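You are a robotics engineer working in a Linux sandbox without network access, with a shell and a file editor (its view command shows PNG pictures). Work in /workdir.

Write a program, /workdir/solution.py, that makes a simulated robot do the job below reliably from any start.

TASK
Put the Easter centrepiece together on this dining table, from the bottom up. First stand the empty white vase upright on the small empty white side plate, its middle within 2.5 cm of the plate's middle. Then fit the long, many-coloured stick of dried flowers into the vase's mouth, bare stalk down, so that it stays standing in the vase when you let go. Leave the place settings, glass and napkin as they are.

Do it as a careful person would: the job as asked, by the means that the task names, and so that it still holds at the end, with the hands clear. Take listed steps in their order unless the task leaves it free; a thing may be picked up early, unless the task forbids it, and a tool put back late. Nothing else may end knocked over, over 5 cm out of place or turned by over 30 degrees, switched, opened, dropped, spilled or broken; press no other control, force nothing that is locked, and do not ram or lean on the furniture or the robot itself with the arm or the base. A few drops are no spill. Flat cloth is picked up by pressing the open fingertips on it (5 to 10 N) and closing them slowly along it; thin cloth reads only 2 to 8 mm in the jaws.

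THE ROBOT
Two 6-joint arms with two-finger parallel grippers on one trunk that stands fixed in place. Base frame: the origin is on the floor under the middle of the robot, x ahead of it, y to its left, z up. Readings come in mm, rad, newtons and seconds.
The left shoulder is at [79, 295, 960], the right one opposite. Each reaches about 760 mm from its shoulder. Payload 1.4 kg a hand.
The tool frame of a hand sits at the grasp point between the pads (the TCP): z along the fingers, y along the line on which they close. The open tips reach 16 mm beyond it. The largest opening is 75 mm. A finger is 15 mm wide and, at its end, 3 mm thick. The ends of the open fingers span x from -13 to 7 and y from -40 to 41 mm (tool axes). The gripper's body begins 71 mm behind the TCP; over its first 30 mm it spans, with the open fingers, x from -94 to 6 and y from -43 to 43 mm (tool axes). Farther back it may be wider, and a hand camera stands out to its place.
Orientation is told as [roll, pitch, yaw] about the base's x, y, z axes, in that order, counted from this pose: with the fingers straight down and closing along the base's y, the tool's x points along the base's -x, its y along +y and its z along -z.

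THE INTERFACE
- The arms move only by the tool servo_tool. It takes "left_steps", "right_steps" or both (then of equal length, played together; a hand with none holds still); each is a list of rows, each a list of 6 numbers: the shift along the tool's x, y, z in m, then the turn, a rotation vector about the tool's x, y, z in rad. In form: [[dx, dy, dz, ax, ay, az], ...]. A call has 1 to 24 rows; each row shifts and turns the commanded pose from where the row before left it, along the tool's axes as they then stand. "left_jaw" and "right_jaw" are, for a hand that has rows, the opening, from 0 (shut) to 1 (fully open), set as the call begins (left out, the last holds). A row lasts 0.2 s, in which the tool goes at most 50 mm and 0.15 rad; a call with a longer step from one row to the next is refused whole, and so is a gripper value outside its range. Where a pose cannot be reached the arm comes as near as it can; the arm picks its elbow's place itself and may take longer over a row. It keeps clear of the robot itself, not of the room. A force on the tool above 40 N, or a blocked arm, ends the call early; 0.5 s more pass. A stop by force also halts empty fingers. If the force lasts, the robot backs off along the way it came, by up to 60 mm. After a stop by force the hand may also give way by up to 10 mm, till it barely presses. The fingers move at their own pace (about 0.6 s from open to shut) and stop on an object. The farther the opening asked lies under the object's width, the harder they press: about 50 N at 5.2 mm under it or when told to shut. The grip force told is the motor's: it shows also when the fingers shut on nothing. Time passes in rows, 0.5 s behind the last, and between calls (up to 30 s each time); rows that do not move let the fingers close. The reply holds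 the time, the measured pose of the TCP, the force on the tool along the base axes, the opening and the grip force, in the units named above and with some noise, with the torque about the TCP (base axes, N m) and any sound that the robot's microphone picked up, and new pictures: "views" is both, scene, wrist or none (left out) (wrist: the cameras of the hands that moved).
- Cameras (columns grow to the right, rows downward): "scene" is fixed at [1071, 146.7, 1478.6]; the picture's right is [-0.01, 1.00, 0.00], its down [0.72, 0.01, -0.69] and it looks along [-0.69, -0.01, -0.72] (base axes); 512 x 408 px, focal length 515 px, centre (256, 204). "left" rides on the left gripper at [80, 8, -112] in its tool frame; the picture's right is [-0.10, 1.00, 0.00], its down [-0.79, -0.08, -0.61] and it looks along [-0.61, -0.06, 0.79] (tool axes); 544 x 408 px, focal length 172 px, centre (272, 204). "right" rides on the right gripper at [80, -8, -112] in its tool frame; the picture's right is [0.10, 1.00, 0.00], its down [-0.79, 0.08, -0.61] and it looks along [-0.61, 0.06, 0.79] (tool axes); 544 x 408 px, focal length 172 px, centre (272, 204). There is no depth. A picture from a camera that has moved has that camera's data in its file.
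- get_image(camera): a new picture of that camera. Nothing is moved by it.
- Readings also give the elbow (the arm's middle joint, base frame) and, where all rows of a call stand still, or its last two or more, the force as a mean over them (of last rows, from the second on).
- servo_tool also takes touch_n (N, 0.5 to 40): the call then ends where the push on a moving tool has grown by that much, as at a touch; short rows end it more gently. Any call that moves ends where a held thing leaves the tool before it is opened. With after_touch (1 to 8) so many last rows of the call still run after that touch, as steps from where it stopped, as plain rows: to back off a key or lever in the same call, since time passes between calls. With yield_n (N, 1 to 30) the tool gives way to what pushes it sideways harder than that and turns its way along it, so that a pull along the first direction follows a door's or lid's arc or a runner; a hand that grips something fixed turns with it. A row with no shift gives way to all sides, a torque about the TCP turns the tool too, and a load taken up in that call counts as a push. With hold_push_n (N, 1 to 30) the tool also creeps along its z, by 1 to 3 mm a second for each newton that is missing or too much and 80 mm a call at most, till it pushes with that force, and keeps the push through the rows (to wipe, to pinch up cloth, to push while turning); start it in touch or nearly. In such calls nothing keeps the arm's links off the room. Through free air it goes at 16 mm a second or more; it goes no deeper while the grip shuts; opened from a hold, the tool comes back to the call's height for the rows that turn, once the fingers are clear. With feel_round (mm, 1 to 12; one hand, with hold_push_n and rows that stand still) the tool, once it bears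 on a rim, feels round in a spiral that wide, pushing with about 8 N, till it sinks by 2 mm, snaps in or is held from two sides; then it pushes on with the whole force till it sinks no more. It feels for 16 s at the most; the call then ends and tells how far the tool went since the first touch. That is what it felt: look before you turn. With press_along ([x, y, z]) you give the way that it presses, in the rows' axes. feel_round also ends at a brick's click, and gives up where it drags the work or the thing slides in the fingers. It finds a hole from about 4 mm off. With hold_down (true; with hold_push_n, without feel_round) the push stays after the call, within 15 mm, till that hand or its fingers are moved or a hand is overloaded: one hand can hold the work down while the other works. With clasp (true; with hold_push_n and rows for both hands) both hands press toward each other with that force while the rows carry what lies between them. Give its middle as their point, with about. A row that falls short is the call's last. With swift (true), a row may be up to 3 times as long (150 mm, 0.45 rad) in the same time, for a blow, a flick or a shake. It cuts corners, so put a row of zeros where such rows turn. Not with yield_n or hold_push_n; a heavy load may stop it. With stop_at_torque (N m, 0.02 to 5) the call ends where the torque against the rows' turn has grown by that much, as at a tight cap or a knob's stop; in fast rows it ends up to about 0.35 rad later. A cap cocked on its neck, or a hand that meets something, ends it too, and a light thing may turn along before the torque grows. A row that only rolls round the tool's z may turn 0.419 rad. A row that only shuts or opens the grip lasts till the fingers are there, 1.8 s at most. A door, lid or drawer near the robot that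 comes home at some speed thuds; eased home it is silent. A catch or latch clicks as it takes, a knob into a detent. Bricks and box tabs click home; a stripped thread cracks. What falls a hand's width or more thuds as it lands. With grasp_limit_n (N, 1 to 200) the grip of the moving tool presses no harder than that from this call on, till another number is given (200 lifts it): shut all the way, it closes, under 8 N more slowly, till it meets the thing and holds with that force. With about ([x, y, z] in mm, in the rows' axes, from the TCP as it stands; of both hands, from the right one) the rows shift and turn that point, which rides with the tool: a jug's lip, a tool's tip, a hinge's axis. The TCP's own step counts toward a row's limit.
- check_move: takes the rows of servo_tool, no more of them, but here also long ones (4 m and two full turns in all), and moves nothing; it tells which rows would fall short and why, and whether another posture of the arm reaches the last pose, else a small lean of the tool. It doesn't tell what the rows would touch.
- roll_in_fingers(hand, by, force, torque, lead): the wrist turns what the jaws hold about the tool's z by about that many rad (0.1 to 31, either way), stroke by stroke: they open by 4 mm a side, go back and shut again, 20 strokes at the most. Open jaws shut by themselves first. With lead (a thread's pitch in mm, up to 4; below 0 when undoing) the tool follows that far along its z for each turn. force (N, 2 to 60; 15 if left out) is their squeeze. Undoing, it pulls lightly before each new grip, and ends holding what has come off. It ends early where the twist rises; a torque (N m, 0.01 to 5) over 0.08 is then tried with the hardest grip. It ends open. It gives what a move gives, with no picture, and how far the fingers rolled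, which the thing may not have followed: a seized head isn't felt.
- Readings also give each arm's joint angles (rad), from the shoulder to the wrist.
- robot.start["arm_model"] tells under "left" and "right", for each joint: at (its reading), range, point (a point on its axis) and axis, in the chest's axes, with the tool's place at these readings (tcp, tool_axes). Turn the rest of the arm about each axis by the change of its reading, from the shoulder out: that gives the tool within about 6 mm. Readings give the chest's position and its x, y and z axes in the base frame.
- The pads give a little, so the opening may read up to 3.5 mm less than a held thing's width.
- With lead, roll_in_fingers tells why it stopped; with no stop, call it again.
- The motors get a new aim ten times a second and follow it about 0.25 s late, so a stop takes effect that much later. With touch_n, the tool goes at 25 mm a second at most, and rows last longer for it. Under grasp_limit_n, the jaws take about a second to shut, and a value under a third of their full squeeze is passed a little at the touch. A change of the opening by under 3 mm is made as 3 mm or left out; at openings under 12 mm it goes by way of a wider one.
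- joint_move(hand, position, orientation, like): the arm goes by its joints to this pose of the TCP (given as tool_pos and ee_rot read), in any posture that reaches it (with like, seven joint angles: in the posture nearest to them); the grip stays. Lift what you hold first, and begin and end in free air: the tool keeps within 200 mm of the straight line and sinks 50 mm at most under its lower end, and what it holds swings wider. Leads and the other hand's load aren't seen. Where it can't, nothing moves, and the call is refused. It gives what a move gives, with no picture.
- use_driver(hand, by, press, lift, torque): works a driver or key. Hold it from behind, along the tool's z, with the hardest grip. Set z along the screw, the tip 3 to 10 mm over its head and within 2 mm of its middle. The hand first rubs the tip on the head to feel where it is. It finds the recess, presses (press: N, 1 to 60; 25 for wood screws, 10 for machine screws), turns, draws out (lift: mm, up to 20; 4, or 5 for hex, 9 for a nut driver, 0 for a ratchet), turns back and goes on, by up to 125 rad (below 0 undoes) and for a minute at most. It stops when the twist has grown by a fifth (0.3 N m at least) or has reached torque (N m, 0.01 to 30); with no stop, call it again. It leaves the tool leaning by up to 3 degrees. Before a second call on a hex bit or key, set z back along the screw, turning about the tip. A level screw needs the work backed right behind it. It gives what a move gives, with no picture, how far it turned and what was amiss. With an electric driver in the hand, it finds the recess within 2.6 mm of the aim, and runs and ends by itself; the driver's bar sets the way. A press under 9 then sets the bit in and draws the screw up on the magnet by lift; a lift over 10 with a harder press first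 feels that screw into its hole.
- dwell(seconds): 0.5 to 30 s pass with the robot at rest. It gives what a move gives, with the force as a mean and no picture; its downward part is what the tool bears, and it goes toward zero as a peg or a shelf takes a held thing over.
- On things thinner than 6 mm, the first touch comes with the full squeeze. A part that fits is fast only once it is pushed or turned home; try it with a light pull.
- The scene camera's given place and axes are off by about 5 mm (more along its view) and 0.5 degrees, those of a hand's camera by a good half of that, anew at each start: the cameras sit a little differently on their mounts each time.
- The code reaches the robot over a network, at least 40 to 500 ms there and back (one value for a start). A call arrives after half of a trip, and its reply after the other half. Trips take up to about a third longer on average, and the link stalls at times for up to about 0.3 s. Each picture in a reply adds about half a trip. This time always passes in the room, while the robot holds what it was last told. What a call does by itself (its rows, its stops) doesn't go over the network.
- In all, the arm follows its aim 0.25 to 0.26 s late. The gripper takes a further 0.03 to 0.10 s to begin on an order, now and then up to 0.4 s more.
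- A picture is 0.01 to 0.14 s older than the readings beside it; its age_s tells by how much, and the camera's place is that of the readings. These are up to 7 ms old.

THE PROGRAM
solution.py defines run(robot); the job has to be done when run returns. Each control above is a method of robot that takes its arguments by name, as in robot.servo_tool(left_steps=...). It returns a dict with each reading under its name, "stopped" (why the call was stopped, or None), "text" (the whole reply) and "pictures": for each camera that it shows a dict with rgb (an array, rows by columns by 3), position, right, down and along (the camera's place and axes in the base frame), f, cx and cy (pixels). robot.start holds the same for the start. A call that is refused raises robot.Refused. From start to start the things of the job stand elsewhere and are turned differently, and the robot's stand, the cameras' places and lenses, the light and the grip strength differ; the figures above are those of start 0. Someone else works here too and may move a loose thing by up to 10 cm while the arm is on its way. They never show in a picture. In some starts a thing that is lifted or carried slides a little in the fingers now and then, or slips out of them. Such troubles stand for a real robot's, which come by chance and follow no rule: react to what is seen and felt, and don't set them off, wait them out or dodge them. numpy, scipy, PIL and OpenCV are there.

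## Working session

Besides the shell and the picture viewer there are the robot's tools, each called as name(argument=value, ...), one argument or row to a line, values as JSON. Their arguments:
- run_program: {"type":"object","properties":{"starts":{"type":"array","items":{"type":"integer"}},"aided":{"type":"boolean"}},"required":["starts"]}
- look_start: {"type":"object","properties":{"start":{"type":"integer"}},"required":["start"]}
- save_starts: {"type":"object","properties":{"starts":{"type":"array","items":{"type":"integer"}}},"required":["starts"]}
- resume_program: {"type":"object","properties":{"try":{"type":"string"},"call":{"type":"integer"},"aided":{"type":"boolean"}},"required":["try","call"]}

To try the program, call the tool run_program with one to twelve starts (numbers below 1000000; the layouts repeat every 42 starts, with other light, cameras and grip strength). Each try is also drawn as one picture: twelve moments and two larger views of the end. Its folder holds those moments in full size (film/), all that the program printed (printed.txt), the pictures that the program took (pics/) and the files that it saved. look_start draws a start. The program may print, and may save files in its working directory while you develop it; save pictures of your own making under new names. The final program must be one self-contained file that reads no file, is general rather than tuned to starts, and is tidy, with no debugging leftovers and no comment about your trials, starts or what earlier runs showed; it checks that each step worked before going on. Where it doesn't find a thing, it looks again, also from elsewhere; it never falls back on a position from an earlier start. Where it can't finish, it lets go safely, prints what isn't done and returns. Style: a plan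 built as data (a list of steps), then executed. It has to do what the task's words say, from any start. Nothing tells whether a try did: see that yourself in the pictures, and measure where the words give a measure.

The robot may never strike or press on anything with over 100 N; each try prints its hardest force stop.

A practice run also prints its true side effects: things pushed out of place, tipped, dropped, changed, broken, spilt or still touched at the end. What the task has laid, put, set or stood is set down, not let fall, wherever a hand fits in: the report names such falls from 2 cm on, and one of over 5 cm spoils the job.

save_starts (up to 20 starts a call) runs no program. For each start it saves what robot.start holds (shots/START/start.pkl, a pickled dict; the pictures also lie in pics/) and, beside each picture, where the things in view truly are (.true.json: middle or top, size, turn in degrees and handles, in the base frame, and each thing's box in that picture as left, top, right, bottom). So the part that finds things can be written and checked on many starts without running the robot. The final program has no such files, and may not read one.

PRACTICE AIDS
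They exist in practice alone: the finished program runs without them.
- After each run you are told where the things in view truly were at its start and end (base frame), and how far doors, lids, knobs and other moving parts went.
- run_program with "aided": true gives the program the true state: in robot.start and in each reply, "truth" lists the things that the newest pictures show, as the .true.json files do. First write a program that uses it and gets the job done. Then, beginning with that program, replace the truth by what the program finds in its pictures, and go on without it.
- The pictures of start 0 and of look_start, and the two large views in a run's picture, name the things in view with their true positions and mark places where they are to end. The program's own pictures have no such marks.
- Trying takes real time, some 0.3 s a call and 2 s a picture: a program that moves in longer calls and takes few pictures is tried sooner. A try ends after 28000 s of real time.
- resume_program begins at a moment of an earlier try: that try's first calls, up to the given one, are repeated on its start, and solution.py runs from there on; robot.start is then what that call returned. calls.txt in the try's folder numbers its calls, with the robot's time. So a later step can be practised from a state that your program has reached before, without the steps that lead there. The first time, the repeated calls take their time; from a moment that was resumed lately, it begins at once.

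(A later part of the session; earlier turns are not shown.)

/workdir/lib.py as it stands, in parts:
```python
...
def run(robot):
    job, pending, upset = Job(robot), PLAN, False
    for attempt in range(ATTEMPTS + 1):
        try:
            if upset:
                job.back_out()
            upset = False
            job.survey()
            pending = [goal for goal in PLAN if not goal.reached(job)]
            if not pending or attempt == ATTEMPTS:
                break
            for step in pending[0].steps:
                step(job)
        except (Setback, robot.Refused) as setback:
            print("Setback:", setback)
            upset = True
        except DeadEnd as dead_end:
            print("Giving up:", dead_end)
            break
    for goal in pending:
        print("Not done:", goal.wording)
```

```bash
cd /workdir && for r in $(ls runs | awk -F_ '$1<=46'); do s=$(grep -h -i "setback\|not done\|giving" runs/$r/printed.txt 2>/dev/null | sed -e 's/Setback: //' -e 's/; the commanded.*//' -e 's/stopped in //' | cut -c1-60 | tr '\n' ';' | cut -c1-200); echo -n "$r $(wc -l < runs/$r/calls.txt) $s | "; done; echo; ls runs/046_start114; cat runs/046_start114/printed.txt | head -20
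```

```text
004_start0 15  | 005_start0 16  | 006_start0 44  | 007_start0 59  | 008_start0 63  | 009_start2 18  | 009_start48 18  | 009_start7 18  | 010_start48 37  | 010_start6 37  | 011_start0 129 the fingers did not get around the stick;the fingers did not get around the stick;the fingers did not get around the stick;the fingers did not get around the stick;not in sight: stick; | 012_start0 49  | 012_start2 98 the vase is no longer where it was;not in sight: stick;not in sight: stick;not in sight: stick;not in sight: stick;not in sight: stick;not in sight: stick;not in sight: stick;not in sight: stick;not i | 012_start30 48 no hand can take the vase to the plate;no hand can take the vase to the plate;no hand can take the vase to the plate;no hand can take the vase to the plate;no hand can take the vase to the plate;no ha | 012_start6 196 the fingers did not get around the vase;the fingers missed the stick;the stick is no longer where it was;the stick is no longer where it was;the stick is no longer where it was;the stick is no longer  | 013_start0 56  | 013_start2 56  | 013_start30 56  | 014_start2 84 the stick cannot be stood in the vase; | 014_start30 36 no hand can take the vase to the plate;no hand can take the vase to the plate;no hand can take the vase to the plate;no hand can take the vase to the plate;no hand can take the vase to the plate;no ha | 014_start6 149 the pose is out of reach;the pose is out of reach;the pose is out of reach;the pose is out of reach; | 015_start2 117  | 016_start2 169  | 017_start3 77 row 8 (left hand): the held thing left the tool;Giving up: not in sight: stick;Not done: stand the flower stick in the vase; | 017_start30 63  | 017_start6 163 the vase is no longer where it was;row 7 (right hand): the held thing left the tool;row 8 (left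 hand): the held thing left the tool; | 018_start3 58  | 019_start3 60  | 020_start0 79  | 020_start3 142 row 5 (left hand): the held thing left the tool; | 020_start9 177 the pose is out of reach; | 021_start9 118  | 022_start1 103  | 022_start30 64  | 022_start6 126 the vase is no longer where it was;the pose is out of reach;the pose is out of reach;the pose is out of reach;the pose is out of reach;the pose is out of reach;the pose is out of reach;the pose is out | 022_start9 62  | 023_start6 119  | 024_start100 110  | 024_start101 196 the stick cannot be stood in the vase;row 2 (left hand): the held thing left the tool;row 3 (left hand): the held thing left the tool; | 024_start102 101  | 024_start103 96 the vase is no longer where it was; | 025_start101 98  | 026_start101 79  | 027_start101 80  | 028_start101 98  | 029_start101 113  | 030_start101 219  | 031_start101 297  | 032_start101 288  | 033_start101 167  | 034_start101 130  | 035_start101 85  | 036_start101 248  | 037_start101 305  | 038_start101 362  | 039_start101 351  | 040_start101 168  | 041_start101 190  | 042_start101 62 row 15 (left hand): the held thing left the tool;the vase is no longer where it was;the vase is no longer where it was;Giving up: not in sight: vase;Not done: stand the vase on the side plate;Not done | 042_start3 130  | 043_start101 147 row 15 (right hand): the held thing left the tool;the fingers did not get down to the table; | 044_start104 105  | 044_start105 109  | 044_start106 107  | 044_start107 178 the vase is no longer where it was;row 11 (left hand): the held thing left the tool;the vase has slipped out of the fingers; | 045_start108 105  | 045_start109 14  | 045_start110 127  | 045_start111 17  | 045_start112 108  | 045_start113 7  | 045_start114 99 row 9 (left hand): the held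 thing left the tool; | 045_start115 114 the vase is no longer where it was; | 046_start109 108  | 046_start111 138 row 11 (left hand): the held thing left the tool;the vase is no longer where it was; | 046_start113 108  | 046_start116 176 row 2 (left hand): the held thing left the tool; | 046_start117 105  | 046_start118 105  | 046_start119 131  | 046_start120 88  | ls: cannot access 'runs/046_start114': No such file or directory
cat: runs/046_start114/printed.txt: No such file or directory
```

```bash
cd /workdir && wc -l src/*.py solution.py && cat src/a_head.py && cat src/e_motion.py
```

```text
   123 src/a_head.py
    63 src/b_kinematics.py
   348 src/c_vision.py
   146 src/d_rig.py
   154 src/e_motion.py
   342 src/f_planning.py
   394 src/g_job.py
  1566 solution.py
  3136 total
"""Easter centrepiece: the vase goes on the side plate, then the flower stick into the vase.

Things are found by fitting their known shapes to the pictures. One hand works
while the other holds its camera on the plate as a second view. Lengths are in
mm and angles in rad, in the base frame unless a name says otherwise.
"""
from collections import namedtuple
from functools import lru_cache

import cv2
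import numpy as np
from scipy.spatial.transform import Rotation

UP = np.array([0.0, 0.0, 1.0])

# ---------------------------------------------------------------- the things

TABLE = 760.0
SETTINGS_TOP = TABLE + 45
VASE_RADIUS, VASE_FOOT, VASE_BORE, VASE_HEIGHT, VASE_FLOOR = 52.1, 47.3, 46.8, 120.0, 6.0
VASE_WEIGHT = 2.8
PLATE_RADIUS, PLATE_HEIGHT, PLATE_WELL = 76.6, 16.0, 4.0
STICK_LENGTH, STICK_RADIUS, STICK_BALANCE = 358.0, 15.5, 205.0
# From the stalk's tip on: colour, start, end, radius within the petals' tips.
STICK_BANDS = (("straw", 0, 113, 4.5), ("purple", 113, 179, 11.7), ("magenta", 179, 212, 11.7),
               ("leaf", 212, 242, 11), ("straw", 242, 274, 11), ("purple", 274, 306, 10.3),
               ("straw", 306, 353, 7.5))
# The napkin is a standing V; its x runs from the fold into the V, where the glass stands.
NAPKIN_HEIGHT, NAPKIN_WING = 155.0, (73.0, 98.0)
GLASS_OFFSET, GLASS_RADIUS, GLASS_HEIGHT = 75.0, 33.0, 135.0

Vase = namedtuple("Vase", "foot axis")
Stick = namedtuple("Stick", "tip along")
Napkin = namedtuple("Napkin", "fold heading")


class Setback(Exception):
    """A step did not go as planned; the job looks again and starts it anew."""


class DeadEnd(Exception):
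    """The hands are empty and clear, and there is no way to go on."""


# ------------------------------------------------------------------ geometry

def unit(v):
    return v / np.maximum(np.linalg.norm(v, axis=-1, keepdims=True), 1e-9)


def length(v):
    return np.linalg.norm(v, axis=-1)


def dot(a, b):
    return (a * b).sum(-1, keepdims=True)


def vector(x, y, z):
    return np.stack(np.broadcast_arrays(x, y, z), -1).astype(float)


def heading(angle):
    return vector(np.cos(angle), np.sin(angle), 0)


def bearing(v):
    return np.arctan2(v[..., 1], v[..., 0])


def turn(axis, angle):
    """Rotation matrices about the x (0), y (1) or z (2) axis."""
    angle = np.asarray(angle, float)
    i, j = (axis + 1) % 3, (axis + 2) % 3
    m = np.zeros(angle.shape + (3, 3))
    m[..., axis, axis] = 1
    m[..., i, i] = m[..., j, j] = np.cos(angle)
    m[..., j, i], m[..., i, j] = np.sin(angle), -np.sin(angle)
    return m


def spin(rotvec):
    return Rotation.from_rotvec(rotvec).as_matrix()


def rotvec_of(matrix):
    return Rotation.from_matrix(matrix).as_rotvec()


def swing(a, b):
    """The shortest rotation that takes direction a to direction b."""
    axis = np.cross(a, b)
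    return spin(unit(axis) * np.arctan2(length(axis), a @ b))


def apply(matrix, v):
    return (matrix @ v[..., None])[..., 0]


def grid(*axes):
    """Every combination of the given values, one flat array for each axis."""
    return [a.ravel() for a in np.meshgrid(*axes, indexing="ij")]


def degrees(start, stop, step):
    return np.radians(np.arange(start, stop + 1e-6, step))


def maximise(score, centre, spread, rounds=6, samples=200):
    """Cross-entropy search; score(points, progress) rates many points at once."""
    rng = np.random.default_rng(0)
    best = centre = np.array(centre, float)
    factor = np.diag(np.array(spread, float))
    floor = 1e-4 * factor @ factor + 1e-12 * np.eye(len(centre))
    for k in range(rounds):
        points = centre + rng.standard_normal((samples, len(centre))) @ factor.T
        points[0], points[1] = centre, best
        values = score(points, k / (rounds - 1))
        elite = points[np.argsort(-values)[:samples // 8]]
        best, offsets, centre = elite[0], elite - centre, elite.mean(0)
        factor = np.linalg.cholesky(0.8 * offsets.T @ offsets / len(elite) + 0.2 * factor @ factor.T + floor)
    return best, float(values.max())



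# -------------------------------------------------------------------- motion

FULL_OPENING, JAW_PLAY, FULL_GRIP = 75.0, 0.7, 200
JOINT_FRICTION = np.radians([0.18, 0.7, 0.42, 0.55, 0.3, 0.3])
JOINT_STIFFNESS = np.array([80.0, 80.0, 40.0, 10.0, 10.0, 10.0])
FAST, STEADY, SLOW = 35, 18, 8  # mm a row
STILL = [0.0] * 6


class Arm:
    """One arm, moved by its true joint angles.

    The commands lead these by the joints' friction, by the sag under a load
    and by a trim that the readings give.
    """

    def __init__(self, robot, side, rig):
        self.robot, self.side, self.rig = robot, side, rig
        self.reply, self.opening, self.ordered = robot.start, FULL_OPENING, None
        self.weight, self.load_point, self.lead = 0.0, np.zeros(3), np.zeros(6)
        self.command, self.aim, self.trim = self.read_pose(), self.read_joints(), np.zeros(6)
        self.trail = []
        self.lens = View(side, robot.start["pictures"][side], self.aim)
        rig.find_mount(self.lens, self.read("width"))
        self.mount = Eye((self.lens.eye.position[0] - self.command.position) @ self.command.rotation,
                         self.lens.eye.axes[0] @ self.command.rotation)

    def read(self, name):
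        return self.reply[f"{self.side}_{name}"]

    def read_pose(self):
        return Pose(np.array(self.read("tool_pos"), float),
                    Rotation.from_euler("xyz", self.read("ee_rot")).as_matrix() @ FINGERS_DOWN)

    def read_joints(self):
        return inverse(BASES[self.side], self.read_pose())

    @property
    def base(self):
        return BASES[self.side] + self.rig.errors_of(self.side)[ARM_SHIFT]

    @property
    def misreading(self):
        return self.rig.errors_of(self.side)[JOINTS]

    @property
    def joints(self):
        return self.read_joints() + self.misreading

    @property
    def pose(self):
        return forward(self.base, self.joints)

    @property
    def goal(self):
        """The pose that the tool was last sent to."""
        return forward(self.base, self.aim + self.misreading)

    def margin(self, joints):
        """How far these angles are from the limits, both as they truly are and as they would be read."""
        return np.minimum(joint_margin(joints), joint_margin(joints - self.misreading))

    def solve(self, pose):
        return inverse(self.base, pose)

    def sag(self, joints):
        pose = forward(self.base, joints + np.vstack([np.zeros(6), 1e-3 * np.eye(6)]))
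        heights = (pose.position + pose.rotation @ self.load_point)[:, 2]
        return self.weight * (heights[1:] - heights[0]) / JOINT_STIFFNESS

    def rows_to(self, aim, pace):
        self.lead = np.clip(self.lead + 2 * (aim - self.aim), -JOINT_FRICTION, JOINT_FRICTION)
        self.trim, self.aim = np.where(self.trim * (aim - self.aim) < 0, 0, self.trim), aim
        goal = forward(BASES[self.side], within_limits(aim + self.lead + self.trim + self.sag(aim)))
        shift, twist = goal.position - self.command.position, rotvec_of(self.command.rotation.T @ goal.rotation)
        count = int(np.ceil(max(length(shift) / pace, 250 * length(twist) / pace, 1e-6)))
        rows = [[*map(float, (self.command.rotation @ spin(twist * k / count)).T @ shift / count / 1000),
                 *map(float, twist / count)] for k in range(count)]
        self.command = goal
        return rows

    def send(self, rows, **options):
        for k in range(0, len(rows), 24):
            jaw = {f"{self.side}_jaw": self.opening / FULL_OPENING} if self.opening != self.ordered else {}
            self.reply = self.robot.servo_tool(**{f"{self.side}_steps": rows[k:k + 24]}, **jaw, **options)
            self.ordered = self.opening
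            if self.reply["stopped"]:
                self.command, self.aim, self.trim = self.read_pose(), self.read_joints(), np.zeros(6)
                raise Setback(self.reply["stopped"])

    def follow(self, path, pace=FAST):
        aims = [joints - self.misreading for joints in path]
        self.trail += aims
        self.send([row for aim in aims for row in self.rows_to(aim, pace)])

    def line(self, goal):
        """Joint angles along the straight way from the present aim to a pose."""
        start = self.goal
        shift, twist = goal.position - start.position, rotvec_of(goal.rotation @ start.rotation.T)
        t = np.linspace(0, 1, 2 + int(max(length(shift), 250 * length(twist)) / 7.5))[1:, None]
        return self.solve(Pose(start.position + t * shift, spin(t * twist) @ start.rotation))

    def move(self, goal, pace=STEADY):
        path = self.line(goal)
        if length(forward(self.base, within_limits(path[-1])).position - goal.position) > 8:
            raise Setback("the pose is out of reach")
        self.follow(path[::-1][::pace // SLOW][::-1], pace)

    def move_towards(self, goal):
        """Goes as far along the straight way as the joints allow."""
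        path = self.line(goal)
        self.follow(path[np.minimum.accumulate(self.margin(path)) >= min(0, self.margin(self.joints))][1::2], STEADY)

    def miss(self):
        """From where the tool should be to where it is."""
        return self.read_pose().position - forward(BASES[self.side], self.aim).position

    def settle(self):
        """Trims the commands until the tool is where it should be."""
        for _ in range(2):
            if length(self.miss()) < 3:
                break
            self.trim = np.clip(self.trim + self.aim - self.read_joints(), -0.05, 0.05)
            self.send(self.rows_to(self.aim, SLOW))

    def bear(self, weight, point):
        """Takes up or gives off a load without moving the aim."""
        self.weight, self.load_point, self.trim = weight, point, np.zeros(6)
        self.send(self.rows_to(self.aim, SLOW))

    def await_jaws(self):
        for _ in range(6):
            width = self.read("width")
            self.send([STILL])
            if abs(self.read("width") - width) < 0.35:
                break

    def open_jaws(self, opening):
        self.opening = opening
        self.send([STILL] * 4)
        self.await_jaws()
        self.send([STILL], grasp_limit_n=FULL_GRIP)

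    def shut_jaws(self, force):
        self.opening = 0.0
        self.send([STILL] * 6, grasp_limit_n=force)
        self.await_jaws()

    def fix_jaws(self):
        """Keeps the fingers where they are; told to shut, they would follow up on a soft thing in steps that crush it."""
        self.opening = self.read("width") + JAW_PLAY
        self.send([STILL])
```

```bash
cd /workdir && cat src/f_planning.py
```

```text
# ------------------------------------------------------------------ planning

ROOMY, TIGHT = 45.0, 12.0
FINGERTIP = 16.0
PLINTH_FRONT, PLINTH_TOP = 155.0, 880.0
MAST = [0, 0, 50, 0, 2000, 0]
# Balls that cover the hand, in the tool frame: x, y, z, radius. A finger's y counts from its pad.
FINGER_BALLS = np.array([[0, 2, 8, 8], [-8, 4, -12, 14], [-2, 8, -33, 12], [-29, 7, -31, 16],
                         [-3, 14, -57, 15], [-33, 13, -55, 18], [-65, 13, -55, 26]])
BODY_BALLS = np.array([[-12, -25, -75, 21], [-12, 25, -75, 21], [-75, -25, -75, 22], [-75, 25, -75, 22],
                       [-44, 0, -110, 30], [-44, 0, -150, 30], [-44, 0, -185, 32], [-95, 0, -170, 40],
                       [25, 0, -125, 8], [55, 0, -125, 8], [87, 0, -123, 18]])
# Balls on the upper arm, the forearm and the wrist: link, share of its length, radius.
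LINK_BALLS = ((0, 0.4, 50), (0, 0.7, 50), (1, 0, 55), (1, 0.25, 55), (1, 0.5, 50), (1, 0.75, 45), (2, 0, 42), (2, 1, 38))
# Balls along a thing's axis: distance from its foot or tip, radius.
AXIS_BALLS = {Vase: np.array([[50, 52], [85, 53], [110, 53]]),
              Stick: np.array([[s, 5 if s < 110 else STICK_RADIUS] for s in np.linspace(5, 345, 15)])}

HOVER, NEAR, WITHDRAW = 95.0, 40.0, 90.0
VASE_CARRY, PINCH_OPENING, PINCH_WIDTH, PINCH_SHORTFALL = 40.0, 52.0, 14.0, 27.0
STICK_LIFT, STICK_OPENING, TIP_CLEARANCE = 105.0, 48.0, 4.0
# The stick's way into the vase: its lean, its tip's offset towards the lean, its tip's height over the foot.
INSERTION = ((np.radians(12), -5, 160), (np.radians(18), -18, 70), (np.radians(27), -33, VASE_FLOOR + 2))


def with_radius(centres, radius):
    return np.concatenate([centres, np.broadcast_to(radius, centres.shape[:-1])[..., None]], -1)


def thing_balls(thing):
    (origin, axis), (places, radii) = thing, AXIS_BALLS[type(thing)].T
    return with_radius(origin[..., None, :] + places[:, None] * axis[..., None, :], radii)


def arm_balls(base, joints, opening):
    """The balls of the fingers, and those of the rest of the arm."""
    places, pose = skeleton(base, joints)
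    fingers = np.vstack([(FINGER_BALLS + [0, opening / 2, 0, 0]) * [1, sign, 1, 1] for sign in (-1, 1)])
    links = np.stack([with_radius(places[k] + share * (places[k + 1] - places[k]), radius)
                      for k, share, radius in LINK_BALLS], -2)
    fingers, body = (with_radius(in_base(pose, balls[:, :3]), balls[:, 3]) for balls in (fingers, BODY_BALLS))
    return fingers, np.concatenate([body, links], -2)


def columns_of(thing):
    """A thing as upright columns: x, y, radius, bottom, top, rounding."""
    if isinstance(thing, Vase):
        return [[*(thing.foot + VASE_HEIGHT * thing.axis)[:2], VASE_RADIUS, 0, thing.foot[2] + VASE_HEIGHT, 0]]
    if isinstance(thing, Stick):
        return ball_columns(thing_balls(thing))
    if isinstance(thing, Napkin):
        inward = heading(thing.heading)
        wings = [NAPKIN_WING[0] * inward + sign * NAPKIN_WING[1] * np.cross(UP, inward) for sign in (-1, 1)]
        return ([[*(thing.fold + t * wing)[:2], 4, 0, TABLE + (1 - t) * NAPKIN_HEIGHT, 0]
                 for wing in wings for t in np.linspace(0, 0.9, 6)]
                + [[*(thing.fold + GLASS_OFFSET * inward)[:2], GLASS_RADIUS, 0, TABLE + GLASS_HEIGHT, 0]])
    return [[*thing[:2], PLATE_RADIUS, 0, TABLE + PLATE_HEIGHT, 0]]


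def ball_columns(balls):
    return [[x, y, 0, z, z, radius] for x, y, z, radius in balls]


class Room:
    """One arm among the things, the other arm and the robot's own stand. Gaps are in mm."""

    def __init__(self, arm, other, things):
        self.arm = arm
        self.columns = np.array([MAST, *ball_columns(np.vstack(arm_balls(other.base, other.joints, 0)) + [0, 0, 0, 20]),
                                 *(column for thing in things for column in columns_of(thing))], np.float32)

    def gap(self, balls, floor):
        x, y, z, radius = np.moveaxis(balls.astype(np.float32), -1, 0)
        gap = np.minimum(z - floor, np.hypot(np.maximum(x - PLINTH_FRONT, 0), np.maximum(z - PLINTH_TOP, 0)))
        for cx, cy, size, bottom, top, rounding in self.columns:
            out, off = np.sqrt((x - cx) ** 2 + (y - cy) ** 2) - size, np.maximum(z - top, bottom - z)
            gap = np.minimum(gap, np.sqrt(np.maximum(out, 0) ** 2 + np.maximum(off, 0) ** 2)
                             + np.minimum(np.maximum(out, off), 0) - rounding)
        return (gap - radius).min(-1)

    def arm_gap(self, joints, opening, held=None, floors=(SETTINGS_TOP, SETTINGS_TOP)):
        """The least gap around the arm and what it holds; nearness to a joint's limit counts as a small gap."""
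        gap = np.minimum(600 * self.arm.margin(joints), 3 * ROOMY)
        fingers, rest = arm_balls(self.arm.base, joints[gap > -ROOMY], opening)
        gaps = [gap[gap > -ROOMY], self.gap(fingers, floors[0]), self.gap(rest, floors[1])]
        if held is not None:
            balls = thing_balls(held)
            centres = in_base(forward(self.arm.base, joints[gap > -ROOMY]), balls[:, :3])
            gaps.append(self.gap(with_radius(centres, balls[:, 3]), floors[0]))
        gap[gap > -ROOMY] = np.min(gaps, axis=0)
        return gap

    def pose_gap(self, poses, opening):
        """The least gap over several poses of a hand that may come down to the table."""
        return self.arm_gap(np.array([self.arm.solve(pose) for pose in poses]), opening, floors=(0, TABLE + 20)).min(0)


def raised(pose, height):
    return Pose(pose.position + height * UP, pose.rotation)


def hovering(pose, height):
    """Over a pose, and drawn back the more the fingers tilt."""
    return Pose(pose.position + height * (UP - 0.42 * pose.rotation[..., 2] * [1, 1, 0]), pose.rotation)


def approach_poses(pose):
    return [hovering(pose, HOVER), hovering(pose, NEAR), pose]


def withdrawn(pose):
    return Pose(pose.position - WITHDRAW * pose.rotation[..., 2], pose.rotation)


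def pick(arrays, index):
    return type(arrays)(*(a[index] for a in arrays))


def hand_pose(held, point, attitude):
    """The tool's pose that has a held thing's foot or tip at this point and its axis along the attitude's z."""
    origin, axis = held
    side = unit(np.array([0.0, 1.0, 0.0]) - axis * axis[..., 1:2])
    rotation = attitude @ np.stack([np.cross(side, axis), side, axis], -2)
    return Pose(point - apply(rotation, origin), rotation)


def clear_path(start, goal, spread, gaps):
    """The straight way between two sets of numbers, bent as little as keeps it clear."""
    t, spread = np.linspace(0, 1, 21)[:, None], np.tile(spread, 2)

    def paths(x):
        once, twice = np.split(x[:, None], 2, axis=-1)
        return start + t * (goal - start) + np.sin(np.pi * t) * once + np.sin(2 * np.pi * t) * twice

    def score(x, _):
        return -(np.maximum(ROOMY - gaps(paths(x)), 0) ** 2).mean(1) - 3 * ((x / spread) ** 2).sum(1)

    for scale, samples in ((1, 96), (2.5, 400)):
        path = paths(maximise(score, 0 * spread, scale * spread, rounds=9, samples=samples)[0][None])
        gap = gaps(path)[0]
        if gap.min() > min(2 * TIGHT, gap[0] - 3, gap[-1] - 3):
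            return path[0, 1:]
    raise Setback("no clear way")


def plan_route(room, goal, opening, held=None):
    path = clear_path(room.arm.joints, goal, np.array([0.15, 0.2, 0.25, 0.25, 0.25, 0.25]),
                      lambda joints: room.arm_gap(joints, opening, held))
    return path[::-1][::int(np.clip(1.4 / np.abs(path - path[-1]).max(), 1, 20))][::-1]


def plan_post(room, targets, scene, shunned):
    """Joint angles at which a hand's camera sees the targets and the arm hinders neither work nor the scene camera."""
    arm = room.arm
    sights = unit(scene - targets)

    def score(joints, _=None):
        pose = forward(arm.base, joints)
        eye = Eye(pose.position + pose.rotation @ arm.mount.position, arm.mount.axes @ pose.rotation.transpose(0, 2, 1))
        u, v = np.moveaxis(arm.lens.project(eye, targets[None]) / [arm.lens.width, arm.lens.height], -1, 0)
        seen = ramp(np.min([u, 1 - u, v, 0.43 - v], axis=0), -0.15, 0.04).mean(1)
        balls = np.concatenate(arm_balls(arm.base, joints, 0), -2)[..., None, :]
        offsets, radius = balls[..., :3] - targets, balls[..., 3]
        hindrance = [(length(offsets[..., :2]) - radius).min((1, 2)) - 230,
                     (np.sign(arm.base[1]) * balls[..., 1] - radius).min((1, 2)) - 220,
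                     (length(offsets - sights * dot(offsets, sights)) - radius).min((1, 2)) - 50,
                     2 * (room.arm_gap(joints, FULL_OPENING) - 90), eye.position[:, 2] - 1030,
                     *(length(eye.position - place) - 150 for place in shunned)]
        return (300 * seen - 0.15 * length(eye.position[:, None] - targets).mean(1) + np.minimum(hindrance, 0).sum(0)
                - 4 * length(joints - arm.joints))

    seeds = np.random.default_rng(0).uniform([-1.3, -1.2, 0.6, -1.3, -1.3, -1.5], [1.3, 0.8, 2.6, 1.3, 1.3, 1.5], (3000, 6))
    values = score(seeds)
    joints, best = max((maximise(score, seeds[k], np.full(6, 0.15), rounds=8, samples=120)
                        for k in np.argsort(-values)[:3]), key=lambda found: found[1])
    return joints if best > score(arm.joints[None])[0] + 15 else None


# The vase is pinched by its wall, at the side, with the fingers tilted as much as the reach needs.

def rim_pinches():
    """The vase in the tool's frame for each pinch, and how awkward that pinch is."""
    tilts = np.r_[degrees(27, 75, 3), np.radians([75, 75, 75])]
    depths = np.r_[np.interp(tilts[:-3], np.radians([30, 45, 58, 66, 75]), [27, 23, 17, 13, 8]), 5, 2, -1]
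    side, k = grid([-1, 1], np.arange(len(tilts)))
    tilt, depth = tilts[k], depths[k]
    ahead = (7 / np.cos(tilt) + depth * np.tan(tilt) - 13) / 2
    to_tool = FINGERS_DOWN @ turn(1, tilt)
    foot = apply(to_tool, -vector(ahead, side * (VASE_RADIUS - PINCH_WIDTH / 2), VASE_HEIGHT - depth))
    return Vase(foot, to_tool @ UP), 80 * (tilt - np.radians(42)) ** 2 + 5 * np.maximum(8 - depth, 0)


def best_yaws(room, held, vase):
    """For each hold of the vase: the best heading for the hand with the vase standing so, and its merit."""
    swivel = degrees(-90, 90, 7.5)
    yaws = bearing(vase.foot - room.arm.base) + swivel
    pose = hand_pose(Vase(held.foot[:, None], held.axis[:, None]), vase.foot, swing(UP, vase.axis) @ turn(2, yaws))
    gaps = room.pose_gap(approach_poses(pose), PINCH_OPENING)
    merits = np.where(gaps > TIGHT, np.minimum(gaps, ROOMY) - 8 * swivel ** 2, -np.inf)
    return yaws[merits.argmax(1)], merits.max(1)


def plan_pinch(room, vase, spot):
    """Merit, hold and the hand's heading for taking the vase to a spot, also if the arm falls a little short."""
    held, awkward = rim_pinches()
    leaving, outward = best_yaws(room, held, spot)[1], heading(bearing(vase.foot - room.arm.base))
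    for shortfall in range(0, 50, 5):
        yaws, taking = best_yaws(room, held, Vase(vase.foot - shortfall * outward, vase.axis))
        merits = taking + leaving - awkward - 5 * shortfall
        if np.isfinite(merits.max()):
            break
    return merits.max(), pick(held, merits.argmax()), yaws[merits.argmax()]


def pinch_pose(arm, held, vase, yaw):
    """At the end of its reach the hand stays a little short; the closing fingers then draw the vase into line."""
    for shortfall in np.linspace(0, PINCH_SHORTFALL, 10):
        pose = hand_pose(held, vase.foot - shortfall * heading(yaw), swing(UP, vase.axis) @ turn(2, yaw))
        if arm.margin(arm.solve(pose)) > 0.01:
            break
    return pose


def plan_carry(room, held, foot, yaw):
    """The way of the upright vase from where it hangs to this place and heading."""
    arm = room.arm
    start = np.r_[in_base(arm.pose, held.foot[None])[0], bearing(arm.pose.rotation[:, 1]) - np.pi / 2]
    start[3] = yaw + (start[3] - yaw + np.pi) % (2 * np.pi) - np.pi

    def joints(x):
        return arm.solve(hand_pose(held, x[..., :3], turn(2, x[..., 3])))

    def gaps(x):
        pose = forward(arm.base, joints(x))
        balls = thing_balls(Vase(x[..., :3], np.broadcast_to(UP, pose.position.shape)))
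        return np.minimum(room.arm_gap(joints(x), 0), room.gap(balls, TABLE) + 15)

    return joints(clear_path(start, np.r_[foot, yaw], np.array([20, 20, 8, 0.25]), gaps))


# The stick is taken across its flowers, from above, with the fingertips just over the table. The bare stalk would snap.

StickGrip = namedtuple("StickGrip", "held spin place")


def stick_grips(places):
    """Grips at these distances from the tip, with the hand either way round, leaning and rolled."""
    place, way, lean, roll = grid(places, [-1, 1], degrees(-20, 30, 10), degrees(-20, 20, 10))
    along = vector(way * np.cos(lean), 0, -np.sin(lean))
    corner = np.maximum(7 * way * np.sin(lean), -3 * way * np.sin(lean)) + (STICK_OPENING / 2 + 2) * np.abs(np.sin(roll))
    depth = FINGERTIP + (corner + TIP_CLEARANCE - STICK_RADIUS) / (np.cos(lean) * np.cos(roll))
    held = Stick(vector(0, 0, depth) - place[:, None] * along, along)
    return StickGrip(held, roll + np.pi * (way > 0), place), 15 * np.abs(roll) + 100 * roll ** 2 + 10 * np.abs(lean - 0.2)


def grip_at(grips, k):
    return StickGrip(pick(grips.held, k), grips.spin[k], grips.place[k])


def grip_pose(grip, stick):
    lean = np.arccos(stick.along[2])
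    return hand_pose(grip.held, stick.tip, turn(2, bearing(stick.along)) @ turn(1, lean) @ turn(2, grip.spin))


def insertion_poses(held, vase, azimuth, twist):
    return [hand_pose(held, vase.foot + offset * heading(azimuth) + height * UP,
                      turn(2, azimuth) @ turn(1, lean) @ turn(2, twist)) for lean, offset, height in INSERTION]


def insertion_gap(room, poses):
    return room.pose_gap([*poses, withdrawn(poses[-1])], FULL_OPENING)


def plan_insertion(room, held, vase, joints, middle):
    """Merit, the way that the stick will lean and the hand's twist about it.

    The pose is near the given joint angles, and the stick leans towards the table's middle, where it is safe to fall.
    """
    azimuth, twist = grid(degrees(0, 345, 15), degrees(0, 345, 15))
    poses = insertion_poses(held, vase, azimuth, twist)
    gaps = insertion_gap(room, poses)
    awkward = 6 * length(room.arm.solve(poses[0]) - joints) - 8 * np.cos(azimuth - bearing(middle - vase.foot))
    merits = np.where(gaps > TIGHT, np.minimum(gaps, ROOMY) - awkward, -np.inf)
    return merits.max(), azimuth[merits.argmax()], twist[merits.argmax()]


def plan_stick_pick(room, stick, vase, middle):
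    """Merit and grip for lifting the stick, best at its point of balance, and standing it in the vase."""
    grips, awkward = stick_grips([182, 205, 228, 257, 289])
    pose = grip_pose(grips, stick)
    gaps = room.pose_gap([*approach_poses(pose), hovering(pose, STICK_LIFT)], STICK_OPENING)
    awkward = awkward + 0.4 * np.abs(grips.place - STICK_BALANCE)
    merits = np.where(gaps > 1.5 * TIGHT, np.minimum(gaps, ROOMY) - awkward, -np.inf)
    best = -np.inf, None
    for rank, k in enumerate(np.argsort(-merits)[:min(24, np.isfinite(merits).sum())]):
        if rank >= 5 and np.isfinite(best[0]):
            break
        grip = grip_at(grips, k)
        lifted = room.arm.solve(hovering(grip_pose(grip, stick), STICK_LIFT))
        merit = merits[k] + plan_insertion(room, grip.held, vase, lifted, middle)[0]
        best = max(best, (merit, grip), key=lambda plan: plan[0])
    return best


def slid(stick, distance):
    return Stick(stick.tip - distance * stick.along, stick.along)


def plan_stick_lift(room, held, inward):
    """Poses that lift the stick and take it along itself towards the table's middle, as far as there is room."""
    pose = room.arm.goal
    along, poses = pose.rotation @ held.along, []
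    for height in np.linspace(STICK_LIFT / 4, STICK_LIFT, 4):
        slides = np.linspace(0, np.clip(inward, -height, height), 12)[:, None]
        places = pose.position + height * UP - slides * along
        joints = room.arm.solve(Pose(places, np.broadcast_to(pose.rotation, (len(places), 3, 3))))
        clear = np.minimum.accumulate(room.arm_gap(joints, 2 * STICK_RADIUS, floors=(0, TABLE + 20))) > 1.5 * TIGHT
        poses.append(Pose(places[clear][-1], pose.rotation) if clear.any() else hovering(pose, height))
    return poses


def free_run(room, views, stick, way):
    """How far the stick can slide towards its tip (1) or its head (-1)."""
    reach = np.arange(25.0, 300.0, 10.0)
    points = slid(stick, way * reach[:, None] - STICK_LENGTH * (way < 0)).tip
    free = bare_runner(views, points) & (room.gap(with_radius(points, TIGHT)[:, None], 0) > 0)
    return np.append(reach[~free], reach[-1])[0] - reach[0]


def plan_stick_drag(room, stick, distance):
    """Merit, grip and length of the best stroke that draws the stick along itself, at most by this distance."""
    grips, awkward = stick_grips([124, 140, 160, 196, 226, 257, 289])
    gaps, best = np.inf, (-np.inf, None, 0)
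    for stroke in np.linspace(0, distance, 1 + int(abs(distance) / 15)):
        gaps = np.minimum(gaps, room.pose_gap(approach_poses(grip_pose(grips, slid(stick, stroke))), STICK_OPENING))
        ease = 2 * np.minimum(gaps, ROOMY) + 20 * np.minimum(gaps, TIGHT) - awkward
        merits = np.where(gaps > 0, abs(stroke) + ease, -np.inf)
        if abs(stroke) > 25:
            best = max(best, (merits.max(), grip_at(grips, merits.argmax()), stroke), key=lambda plan: plan[0])
    return best
```

```bash
cd /workdir && cat src/g_job.py
```

```text
# ------------------------------------------------------------------- the job

WORK_CENTRE, WORK_REACH, MOVED_REACH = np.array([550.0, 80.0]), 420, 130
# How far the vase may be off the plate's middle and lean: what is aimed at, and what will do at a pinch.
WELL_PLACED, PLACED = (12.0, np.radians(4.5)), (19.0, np.radians(9))
ATTEMPTS, SEARCHES, PLACINGS, DRAGS = 16, 5, 3, 4

# How a thing is held: the jaws' force, the widths that they can read, and how far it can swivel and slide in them.
Hold = namedtuple("Hold", "force widths swivel slide")
HOLDS = {"vase": Hold(FULL_GRIP, (2.5, 26), 0.4, 16), "stick": Hold(2.5, (12, 40), 1.2, 32)}
EMPTY_GRIP = 0.45  # N that fingers read at most when they touch nothing
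DEEP_PINCH = 7.5  # a pinch that spans the wall's curve reads at least this width
# N on the stick: for drawing it over the table, for lifting it, and more for each mm off its point of balance.
LIGHT_GRIP, FIRM_GRIP, LEVER_GRIP = 1.5, 3.2, 0.013


class Job:
    """What is known of the table, and the steps that work on it."""

    def __init__(self, robot):
        self.robot, self.rig = robot, Rig()
        self.arms = {side: Arm(robot, side, self.rig) for side in BASES}
        self.things, self.seen, self.views, self.overviews = {}, set(), [], []
        self.calibrated, self.placings = {"scene"}, 0
        self.arm = self.holding = self.held = self.grip = self.pose_for = self.middle = None
        self.yaw = self.azimuth = self.twist = 0.0

    # Looking

    def take_pictures(self):
        reply = self.robot.servo_tool(left_steps=[STILL], right_steps=[STILL], views="both")
        for arm in self.arms.values():
            arm.reply = reply
            self.rig.doubt(arm.side, arm.read_joints())
        self.views = [View(camera, shot, self.arms[camera].read_joints() if camera in self.arms else None)
                      for camera, shot in reply["pictures"].items()]
        self.rig.place(self.views)

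    def search_area(self, name):
        if name not in self.seen:
            return WORK_CENTRE, WORK_REACH
        return KINDS[name].numbers(self.things[name])[:2], MOVED_REACH

    def locate(self, views):
        """The things that are not in a hand and that one picture at least shows well."""
        found = {"plate": locate_plate(views, *self.search_area("plate"))[0]}
        if self.holding != "vase":
            found["vase"] = locate_vase(views, *self.search_area("vase"), found["plate"])[0]
        if self.holding != "stick":
            sticks = [locate_lying_stick(views)] + ([locate_standing_stick(views, found["vase"])] if "vase" in found else [])
            found["stick"] = max(sticks, key=lambda stick: stick[1])[0]
        self.ratings = {name: np.round([KINDS[name].fit(view, view.eye, thing, 1)[0] for view in views], 2).tolist() for name, thing in found.items()}
        return {name: thing for name, thing in found.items()
                if any(KINDS[name].fit(view, view.eye, thing, 1)[0] > KINDS[name].least for view in views)}

    def look(self):
        """Updates the things and the calibration from new pictures."""
        self.take_pictures()
        seen = self.locate([view for view in self.views if view.camera in self.calibrated])
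        marks = {name: thing for name, thing in seen.items() if name != "stick" or thing.along[2] == 0}
        for view in self.views:
            if marks and view.camera in self.arms:
                self.rig.align(view, marks)
        sightings = [sight(view, name, thing) for view in self.views for name, thing in marks.items()]
        sightings = [s for s in sightings if s.rating > KINDS[s.name].least]
        if sightings:
            seen.update(self.rig.learn(sightings, marks))
            self.calibrated.update(s.view.camera for s in sightings)
        self.rig.place(self.views)
        self.things.update(seen)
        self.seen = set(seen)

    def room(self, arm, **changes):
        """The room around an arm, without what is held and with some things put elsewhere or left out."""
        other = next(other for other in self.arms.values() if other is not arm)
        things = {**self.things, **changes, self.holding: None}
        return Room(arm, other, [thing for thing in things.values() if thing is not None])

    def find_napkin(self):
        """The napkin stands in the hands' way; it is looked for until two looks together leave no doubt."""
        if "plate" in self.things and (len(self.overviews) < 6 or "napkin" not in self.things):
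            self.overviews = self.overviews[-6:] + self.views
            self.rig.place(self.overviews)
            napkin = locate_napkin(self.overviews, self.things["plate"], 300)
            if napkin:
                self.things["napkin"] = napkin

    def take_posts(self, shunned):
        """Takes both hands clear of the work, to where their cameras see it; tells whether one moved."""
        targets = np.vstack([np.atleast_2d(KINDS[name].marks(thing) if name in KINDS else thing.fold + 80 * UP)
                             for name, thing in self.things.items()] or [vector(*WORK_CENTRE, TABLE)])
        scene, moved = np.array(self.robot.start["pictures"]["scene"]["position"], float), False
        for arm in sorted(self.arms.values(), key=lambda arm: arm is not self.arm):
            room = self.room(arm)
            post = plan_post(room, targets, scene, shunned)
            if post is not None:
                arm.opening, moved = FULL_OPENING, True
                arm.follow(plan_route(room, post, FULL_OPENING))
        self.arm = None
        return moved

    def survey(self):
        """Finds all things with the hands clear of them, from other places if need be."""
        shunned = []
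        self.look()
        self.find_napkin()
        for _ in range(SEARCHES):
            if self.take_posts(shunned) or shunned:
                self.look()
                self.find_napkin()
            missing = sorted(set(KINDS) - self.seen | {"napkin"} - set(self.things))
            if not missing:
                self.middle = runner_middle(next(view for view in self.views if view.camera == "scene"), self.things["plate"])
                return
            shunned = shunned[-4:] + [view.eye.position[0] for view in self.views if view.camera in self.arms]
        raise DeadEnd("not in sight: " + ", ".join(missing))

    def spot(self):
        return Vase(self.things["plate"] + PLATE_WELL * UP, UP)

    def vase_is_on_plate(self):
        vase, fussy = self.things["vase"], self.placings < PLACINGS and not self.stick_is_in_vase()
        offset, lean = WELL_PLACED if fussy else PLACED
        middle = vase.foot + VASE_HEIGHT / 2 * vase.axis
        return length((middle - self.things["plate"])[:2]) < offset and vase.axis[2] > np.cos(lean)

    def stick_is_in_vase(self):
        return self.things["stick"].along[2] > 0.7

    # Moves that both things need

    def approach(self, name, opening):
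        """Brings the open fingers close over a thing, looking twice on the way down; gives the pose for taking it."""
        arm, planned = self.arm, self.pose_for(self.things[name])
        arm.opening = opening
        arm.follow(plan_route(self.room(arm), arm.solve(hovering(planned, HOVER)), opening))
        for height, pace in ((NEAR, STEADY), (0.8 * NEAR, SLOW)):
            self.look()
            pose = self.pose_for(self.things[name])
            if name not in self.seen or length(pose.position - planned.position) > 25:
                raise Setback(f"the {name} is no longer where it was")
            arm.move(hovering(pose, height), pace)
        return pose

    def straddle(self, name, pose):
        self.arm.move(pose, SLOW)
        self.arm.settle()
        if length(self.arm.miss()) > 9:
            raise Setback(f"the fingers did not get around the {name}")

    def close_on(self, name, force=None):
        self.arm.shut_jaws(force or HOLDS[name].force)
        if not HOLDS[name].widths[0] < self.arm.read("width") < HOLDS[name].widths[1]:
            raise Setback(f"the fingers missed the {name}")
        self.holding, self.arm.trail = name, [self.arm.aim]

    def feels(self, name):
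        return self.arm.read("width") > HOLDS[name].widths[0] and self.arm.read("finger_force") > EMPTY_GRIP

    def check_hold(self):
        """Looks at the room and at how the thing sits in the fingers; gives where it is."""
        arm, name = self.arm, self.holding
        self.look()
        if not self.feels(name):
            raise Setback(f"the {name} has slipped out of the fingers")
        held, offset, rating = locate_held(self.views, arm.side, KINDS[name].fit, arm.pose, self.held, HOLDS[name])
        if rating < 0.6 * KINDS[name].least:
            raise Setback(f"it cannot be seen how the {name} sits in the fingers")
        self.held = held
        self.rig.shift(arm.side, offset)
        return carried(arm.pose, held)

    def release(self, opening):
        arm = self.arm
        self.things[self.holding], self.holding = carried(arm.pose, self.held), None
        if arm.weight:
            arm.bear(0, arm.load_point)
        arm.open_jaws(opening)

    def rise(self):
        """Lifts the open hand off what it has let go."""
        arm = self.arm
        for goal in approach_poses(arm.goal)[1::-1]:
            arm.move_towards(goal)

    def back_out(self):
        """After a setback: puts back what is held and lifts the hand clear."""
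        arm, name = self.arm, self.holding
        self.seen, self.holding = set(), None
        if arm is None:
            return
        if name:
            arm.await_jaws()
            if self.feels(name):
                arm.follow([aim + arm.misreading for aim in arm.trail[::-1]], STEADY)
        arm.bear(0, arm.load_point)
        if arm.opening < STICK_OPENING:
            arm.open_jaws(PINCH_OPENING)
        if arm.pose.position[2] < TABLE + NAPKIN_HEIGHT + NEAR:
            self.rise()

    # The vase

    def reach_for_vase(self):
        (merit, self.held, self.yaw), self.arm = max(
            ((plan_pinch(self.room(arm, vase=None), self.things["vase"], self.spot()), arm) for arm in self.arms.values()),
            key=lambda plan: plan[0][0])
        if not np.isfinite(merit):
            raise Setback("no hand can take the vase to the plate")
        self.pose_for = lambda vase: pinch_pose(self.arm, self.held, vase, self.yaw)
        self.straddle("vase", self.approach("vase", PINCH_OPENING))

    def pinch_vase(self):
        arm = self.arm
        self.close_on("vase")
        for _ in range(2):
            if arm.read("width") < DEEP_PINCH:
                arm.open_jaws(PINCH_OPENING)
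                self.rig.shift(arm.side, 5 * UP)
                arm.move(self.pose_for(self.things["vase"]), SLOW)
                self.close_on("vase")

    def lift_vase(self):
        arm = self.arm
        arm.bear(VASE_WEIGHT, self.held.foot + 0.45 * VASE_HEIGHT * self.held.axis)
        arm.move(hovering(arm.goal, TABLE + VASE_CARRY - self.things["vase"].foot[2]), SLOW)
        self.check_hold()

    def carry_vase(self):
        arm = self.arm
        for _ in range(4):
            room, spot = self.room(arm), self.spot()
            (self.yaw,), (merit,) = best_yaws(room, Vase(self.held.foot[None], self.held.axis[None]), spot)
            if not np.isfinite(merit):
                raise Setback("the vase cannot be stood on the plate in this hold")
            arm.follow(plan_carry(room, self.held, spot.foot + (VASE_CARRY - PLATE_WELL) * UP, self.yaw), STEADY)
            arm.settle()
            vase = self.check_hold()
            if "plate" in self.seen and length((vase.foot - self.spot().foot)[:2]) < 15 and vase.axis[2] > np.cos(0.1):
                return
        raise Setback("the vase did not get over the plate")

    def set_vase_down(self):
        arm, pose = self.arm, self.pose_for(self.spot())
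        arm.move(raised(pose, 20), SLOW)
        arm.settle()
        arm.move(raised(pose, -3), SLOW)
        self.release(PINCH_OPENING)
        self.placings += 1
        self.rise()

    # The stick

    def best_pick(self, stick):
        """Merit, grip and hand for taking the stick to the vase."""
        return max(((*plan_stick_pick(self.room(arm, stick=None), stick, self.things["vase"], self.middle), arm)
                    for arm in self.arms.values()), key=lambda plan: plan[0])

    def reach_for_stick(self):
        """The fingertips feel for the table, so that they can close just clear of it."""
        arm, self.held = self.arm, self.grip.held
        self.pose_for = lambda stick: grip_pose(self.grip, stick)
        pose = self.approach("stick", STICK_OPENING)
        arm.move(raised(pose, -2 * TIP_CLEARANCE), SLOW)
        early = arm.pose.position[2] - pose.position[2] + TIP_CLEARANCE
        if early > 11:
            raise Setback("the fingers did not get down to the table")
        self.rig.shift(arm.side, -early * UP)
        self.straddle("stick", pose)

    def firm_up_grip(self):
        """A higher force limit would crush the flowers, so the jaws close anew until they stop at a firm grip."""
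        arm = self.arm
        for slack in np.linspace(5, 9, 6):
            if arm.read("finger_force") > FIRM_GRIP + LEVER_GRIP * abs(self.grip.place - STICK_BALANCE):
                return
            arm.open_jaws(arm.read("width") + slack)
            self.close_on("stick")

    def way_inward(self):
        """How far the stick would have to slide towards its tip to lie over the middle of the runner."""
        stick = self.things["stick"]
        return (stick.tip + STICK_BALANCE * stick.along - self.middle) @ stick.along

    def best_drags(self):
        """Grip, stroke and hand for each pull that draws the stick along itself to a better place for lifting it."""
        stick, rooms = self.things["stick"], [self.room(arm, stick=None) for arm in self.arms.values()]

        def worth(slide):
            return self.best_pick(slid(stick, slide))[0] - 0.15 * abs(slide - self.way_inward())

        slides = [way * far for way in (1, -1) for far in np.arange(30, free_run(rooms[0], self.views, stick, way), 30)]
        goal, done, drags = max([0, *slides], key=worth), [0], []
        while len(drags) < DRAGS:
            merit, grip, stroke, arm = max(((*plan_stick_drag(room, slid(stick, done[-1]), goal - done[-1]), room.arm)
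                                            for room in rooms), key=lambda plan: plan[0])
            if not np.isfinite(merit):
                break
            drags.append((grip, stroke, arm))
            done.append(done[-1] + stroke)
        return drags[:np.argmax([worth(slide) - 12 * count for count, slide in enumerate(done)])]

    def draw_stick_inward(self):
        """Draws the stick away from the table's edge and from its neighbours, so that it can be taken in the middle."""
        for _ in range(DRAGS):
            drags = self.best_drags()
            if not drags:
                return
            self.grip, stroke, self.arm = drags[0]
            arm = self.arm
            self.reach_for_stick()
            self.close_on("stick", LIGHT_GRIP)
            arm.fix_jaws()
            drawn = self.pose_for(slid(self.things["stick"], stroke))
            for pose in (raised(arm.goal, 4), raised(drawn, 4), raised(drawn, 1)):
                arm.move(pose, SLOW)
            self.release(STICK_OPENING)
            self.rise()
            self.survey()

    def lift_stick(self):
        merit, self.grip, self.arm = self.best_pick(self.things["stick"])
        if not np.isfinite(merit):
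            raise Setback("the stick lies where no hand can take it")
        self.reach_for_stick()
        self.close_on("stick")
        self.firm_up_grip()
        self.arm.fix_jaws()
        for pose in plan_stick_lift(self.room(self.arm), self.held, self.way_inward()):
            self.arm.move_towards(pose)
        self.check_hold()

    def raise_stick_over_vase(self):
        arm = self.arm
        for _ in range(5):
            room, vase = self.room(arm), self.things["vase"]
            merit, self.azimuth, self.twist = plan_insertion(room, self.held, vase, arm.joints, self.middle)
            if not np.isfinite(merit) or not self.vase_is_on_plate():
                raise Setback("the stick cannot be stood in the vase")
            arm.follow(plan_route(room, arm.solve(self.insertion()[0]), 0, self.held), STEADY)
            self.check_hold()
            poses = self.insertion()
            if ("vase" in self.seen and length(poses[0].position - arm.pose.position) < 25
                    and insertion_gap(self.room(arm), poses) > TIGHT / 2):
                return
        raise Setback("the stick did not get over the vase")

    def insertion(self):
        return insertion_poses(self.held, self.things["vase"], self.azimuth, self.twist)

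    def stand_stick_in_vase(self):
        arm, (over, inside, leaning) = self.arm, self.insertion()
        arm.move(over, SLOW)
        arm.move(inside, SLOW)
        tip = self.check_hold().tip - self.things["vase"].foot
        if length(tip[:2]) > VASE_BORE or tip[2] > VASE_HEIGHT:
            raise Setback("the stalk did not go into the vase")
        arm.move(self.insertion()[-1], SLOW)
        self.release(FULL_OPENING)
        arm.move_towards(withdrawn(arm.goal))


Goal = namedtuple("Goal", "wording reached steps")
PLAN = [
    Goal("stand the vase on the side plate", Job.vase_is_on_plate,
         [Job.reach_for_vase, Job.pinch_vase, Job.lift_vase, Job.carry_vase, Job.set_vase_down]),
    Goal("stand the flower stick in the vase", Job.stick_is_in_vase,
         [Job.draw_stick_inward, Job.lift_stick, Job.raise_stick_over_vase, Job.stand_stick_in_vase]),
]


def run(robot):
    job, pending, upset = Job(robot), PLAN, False
    for attempt in range(ATTEMPTS + 1):
        try:
            if upset:
                job.back_out()
            upset = False
            job.survey()
            pending = [goal for goal in PLAN if not goal.reached(job)]
            if not pending or attempt == ATTEMPTS:
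                break
            for step in pending[0].steps:
                step(job)
        except (Setback, robot.Refused) as setback:
            print("Setback:", setback)
            upset = True
        except DeadEnd as dead_end:
            print("Giving up:", dead_end)
            break
    for goal in pending:
        print("Not done:", goal.wording)
```

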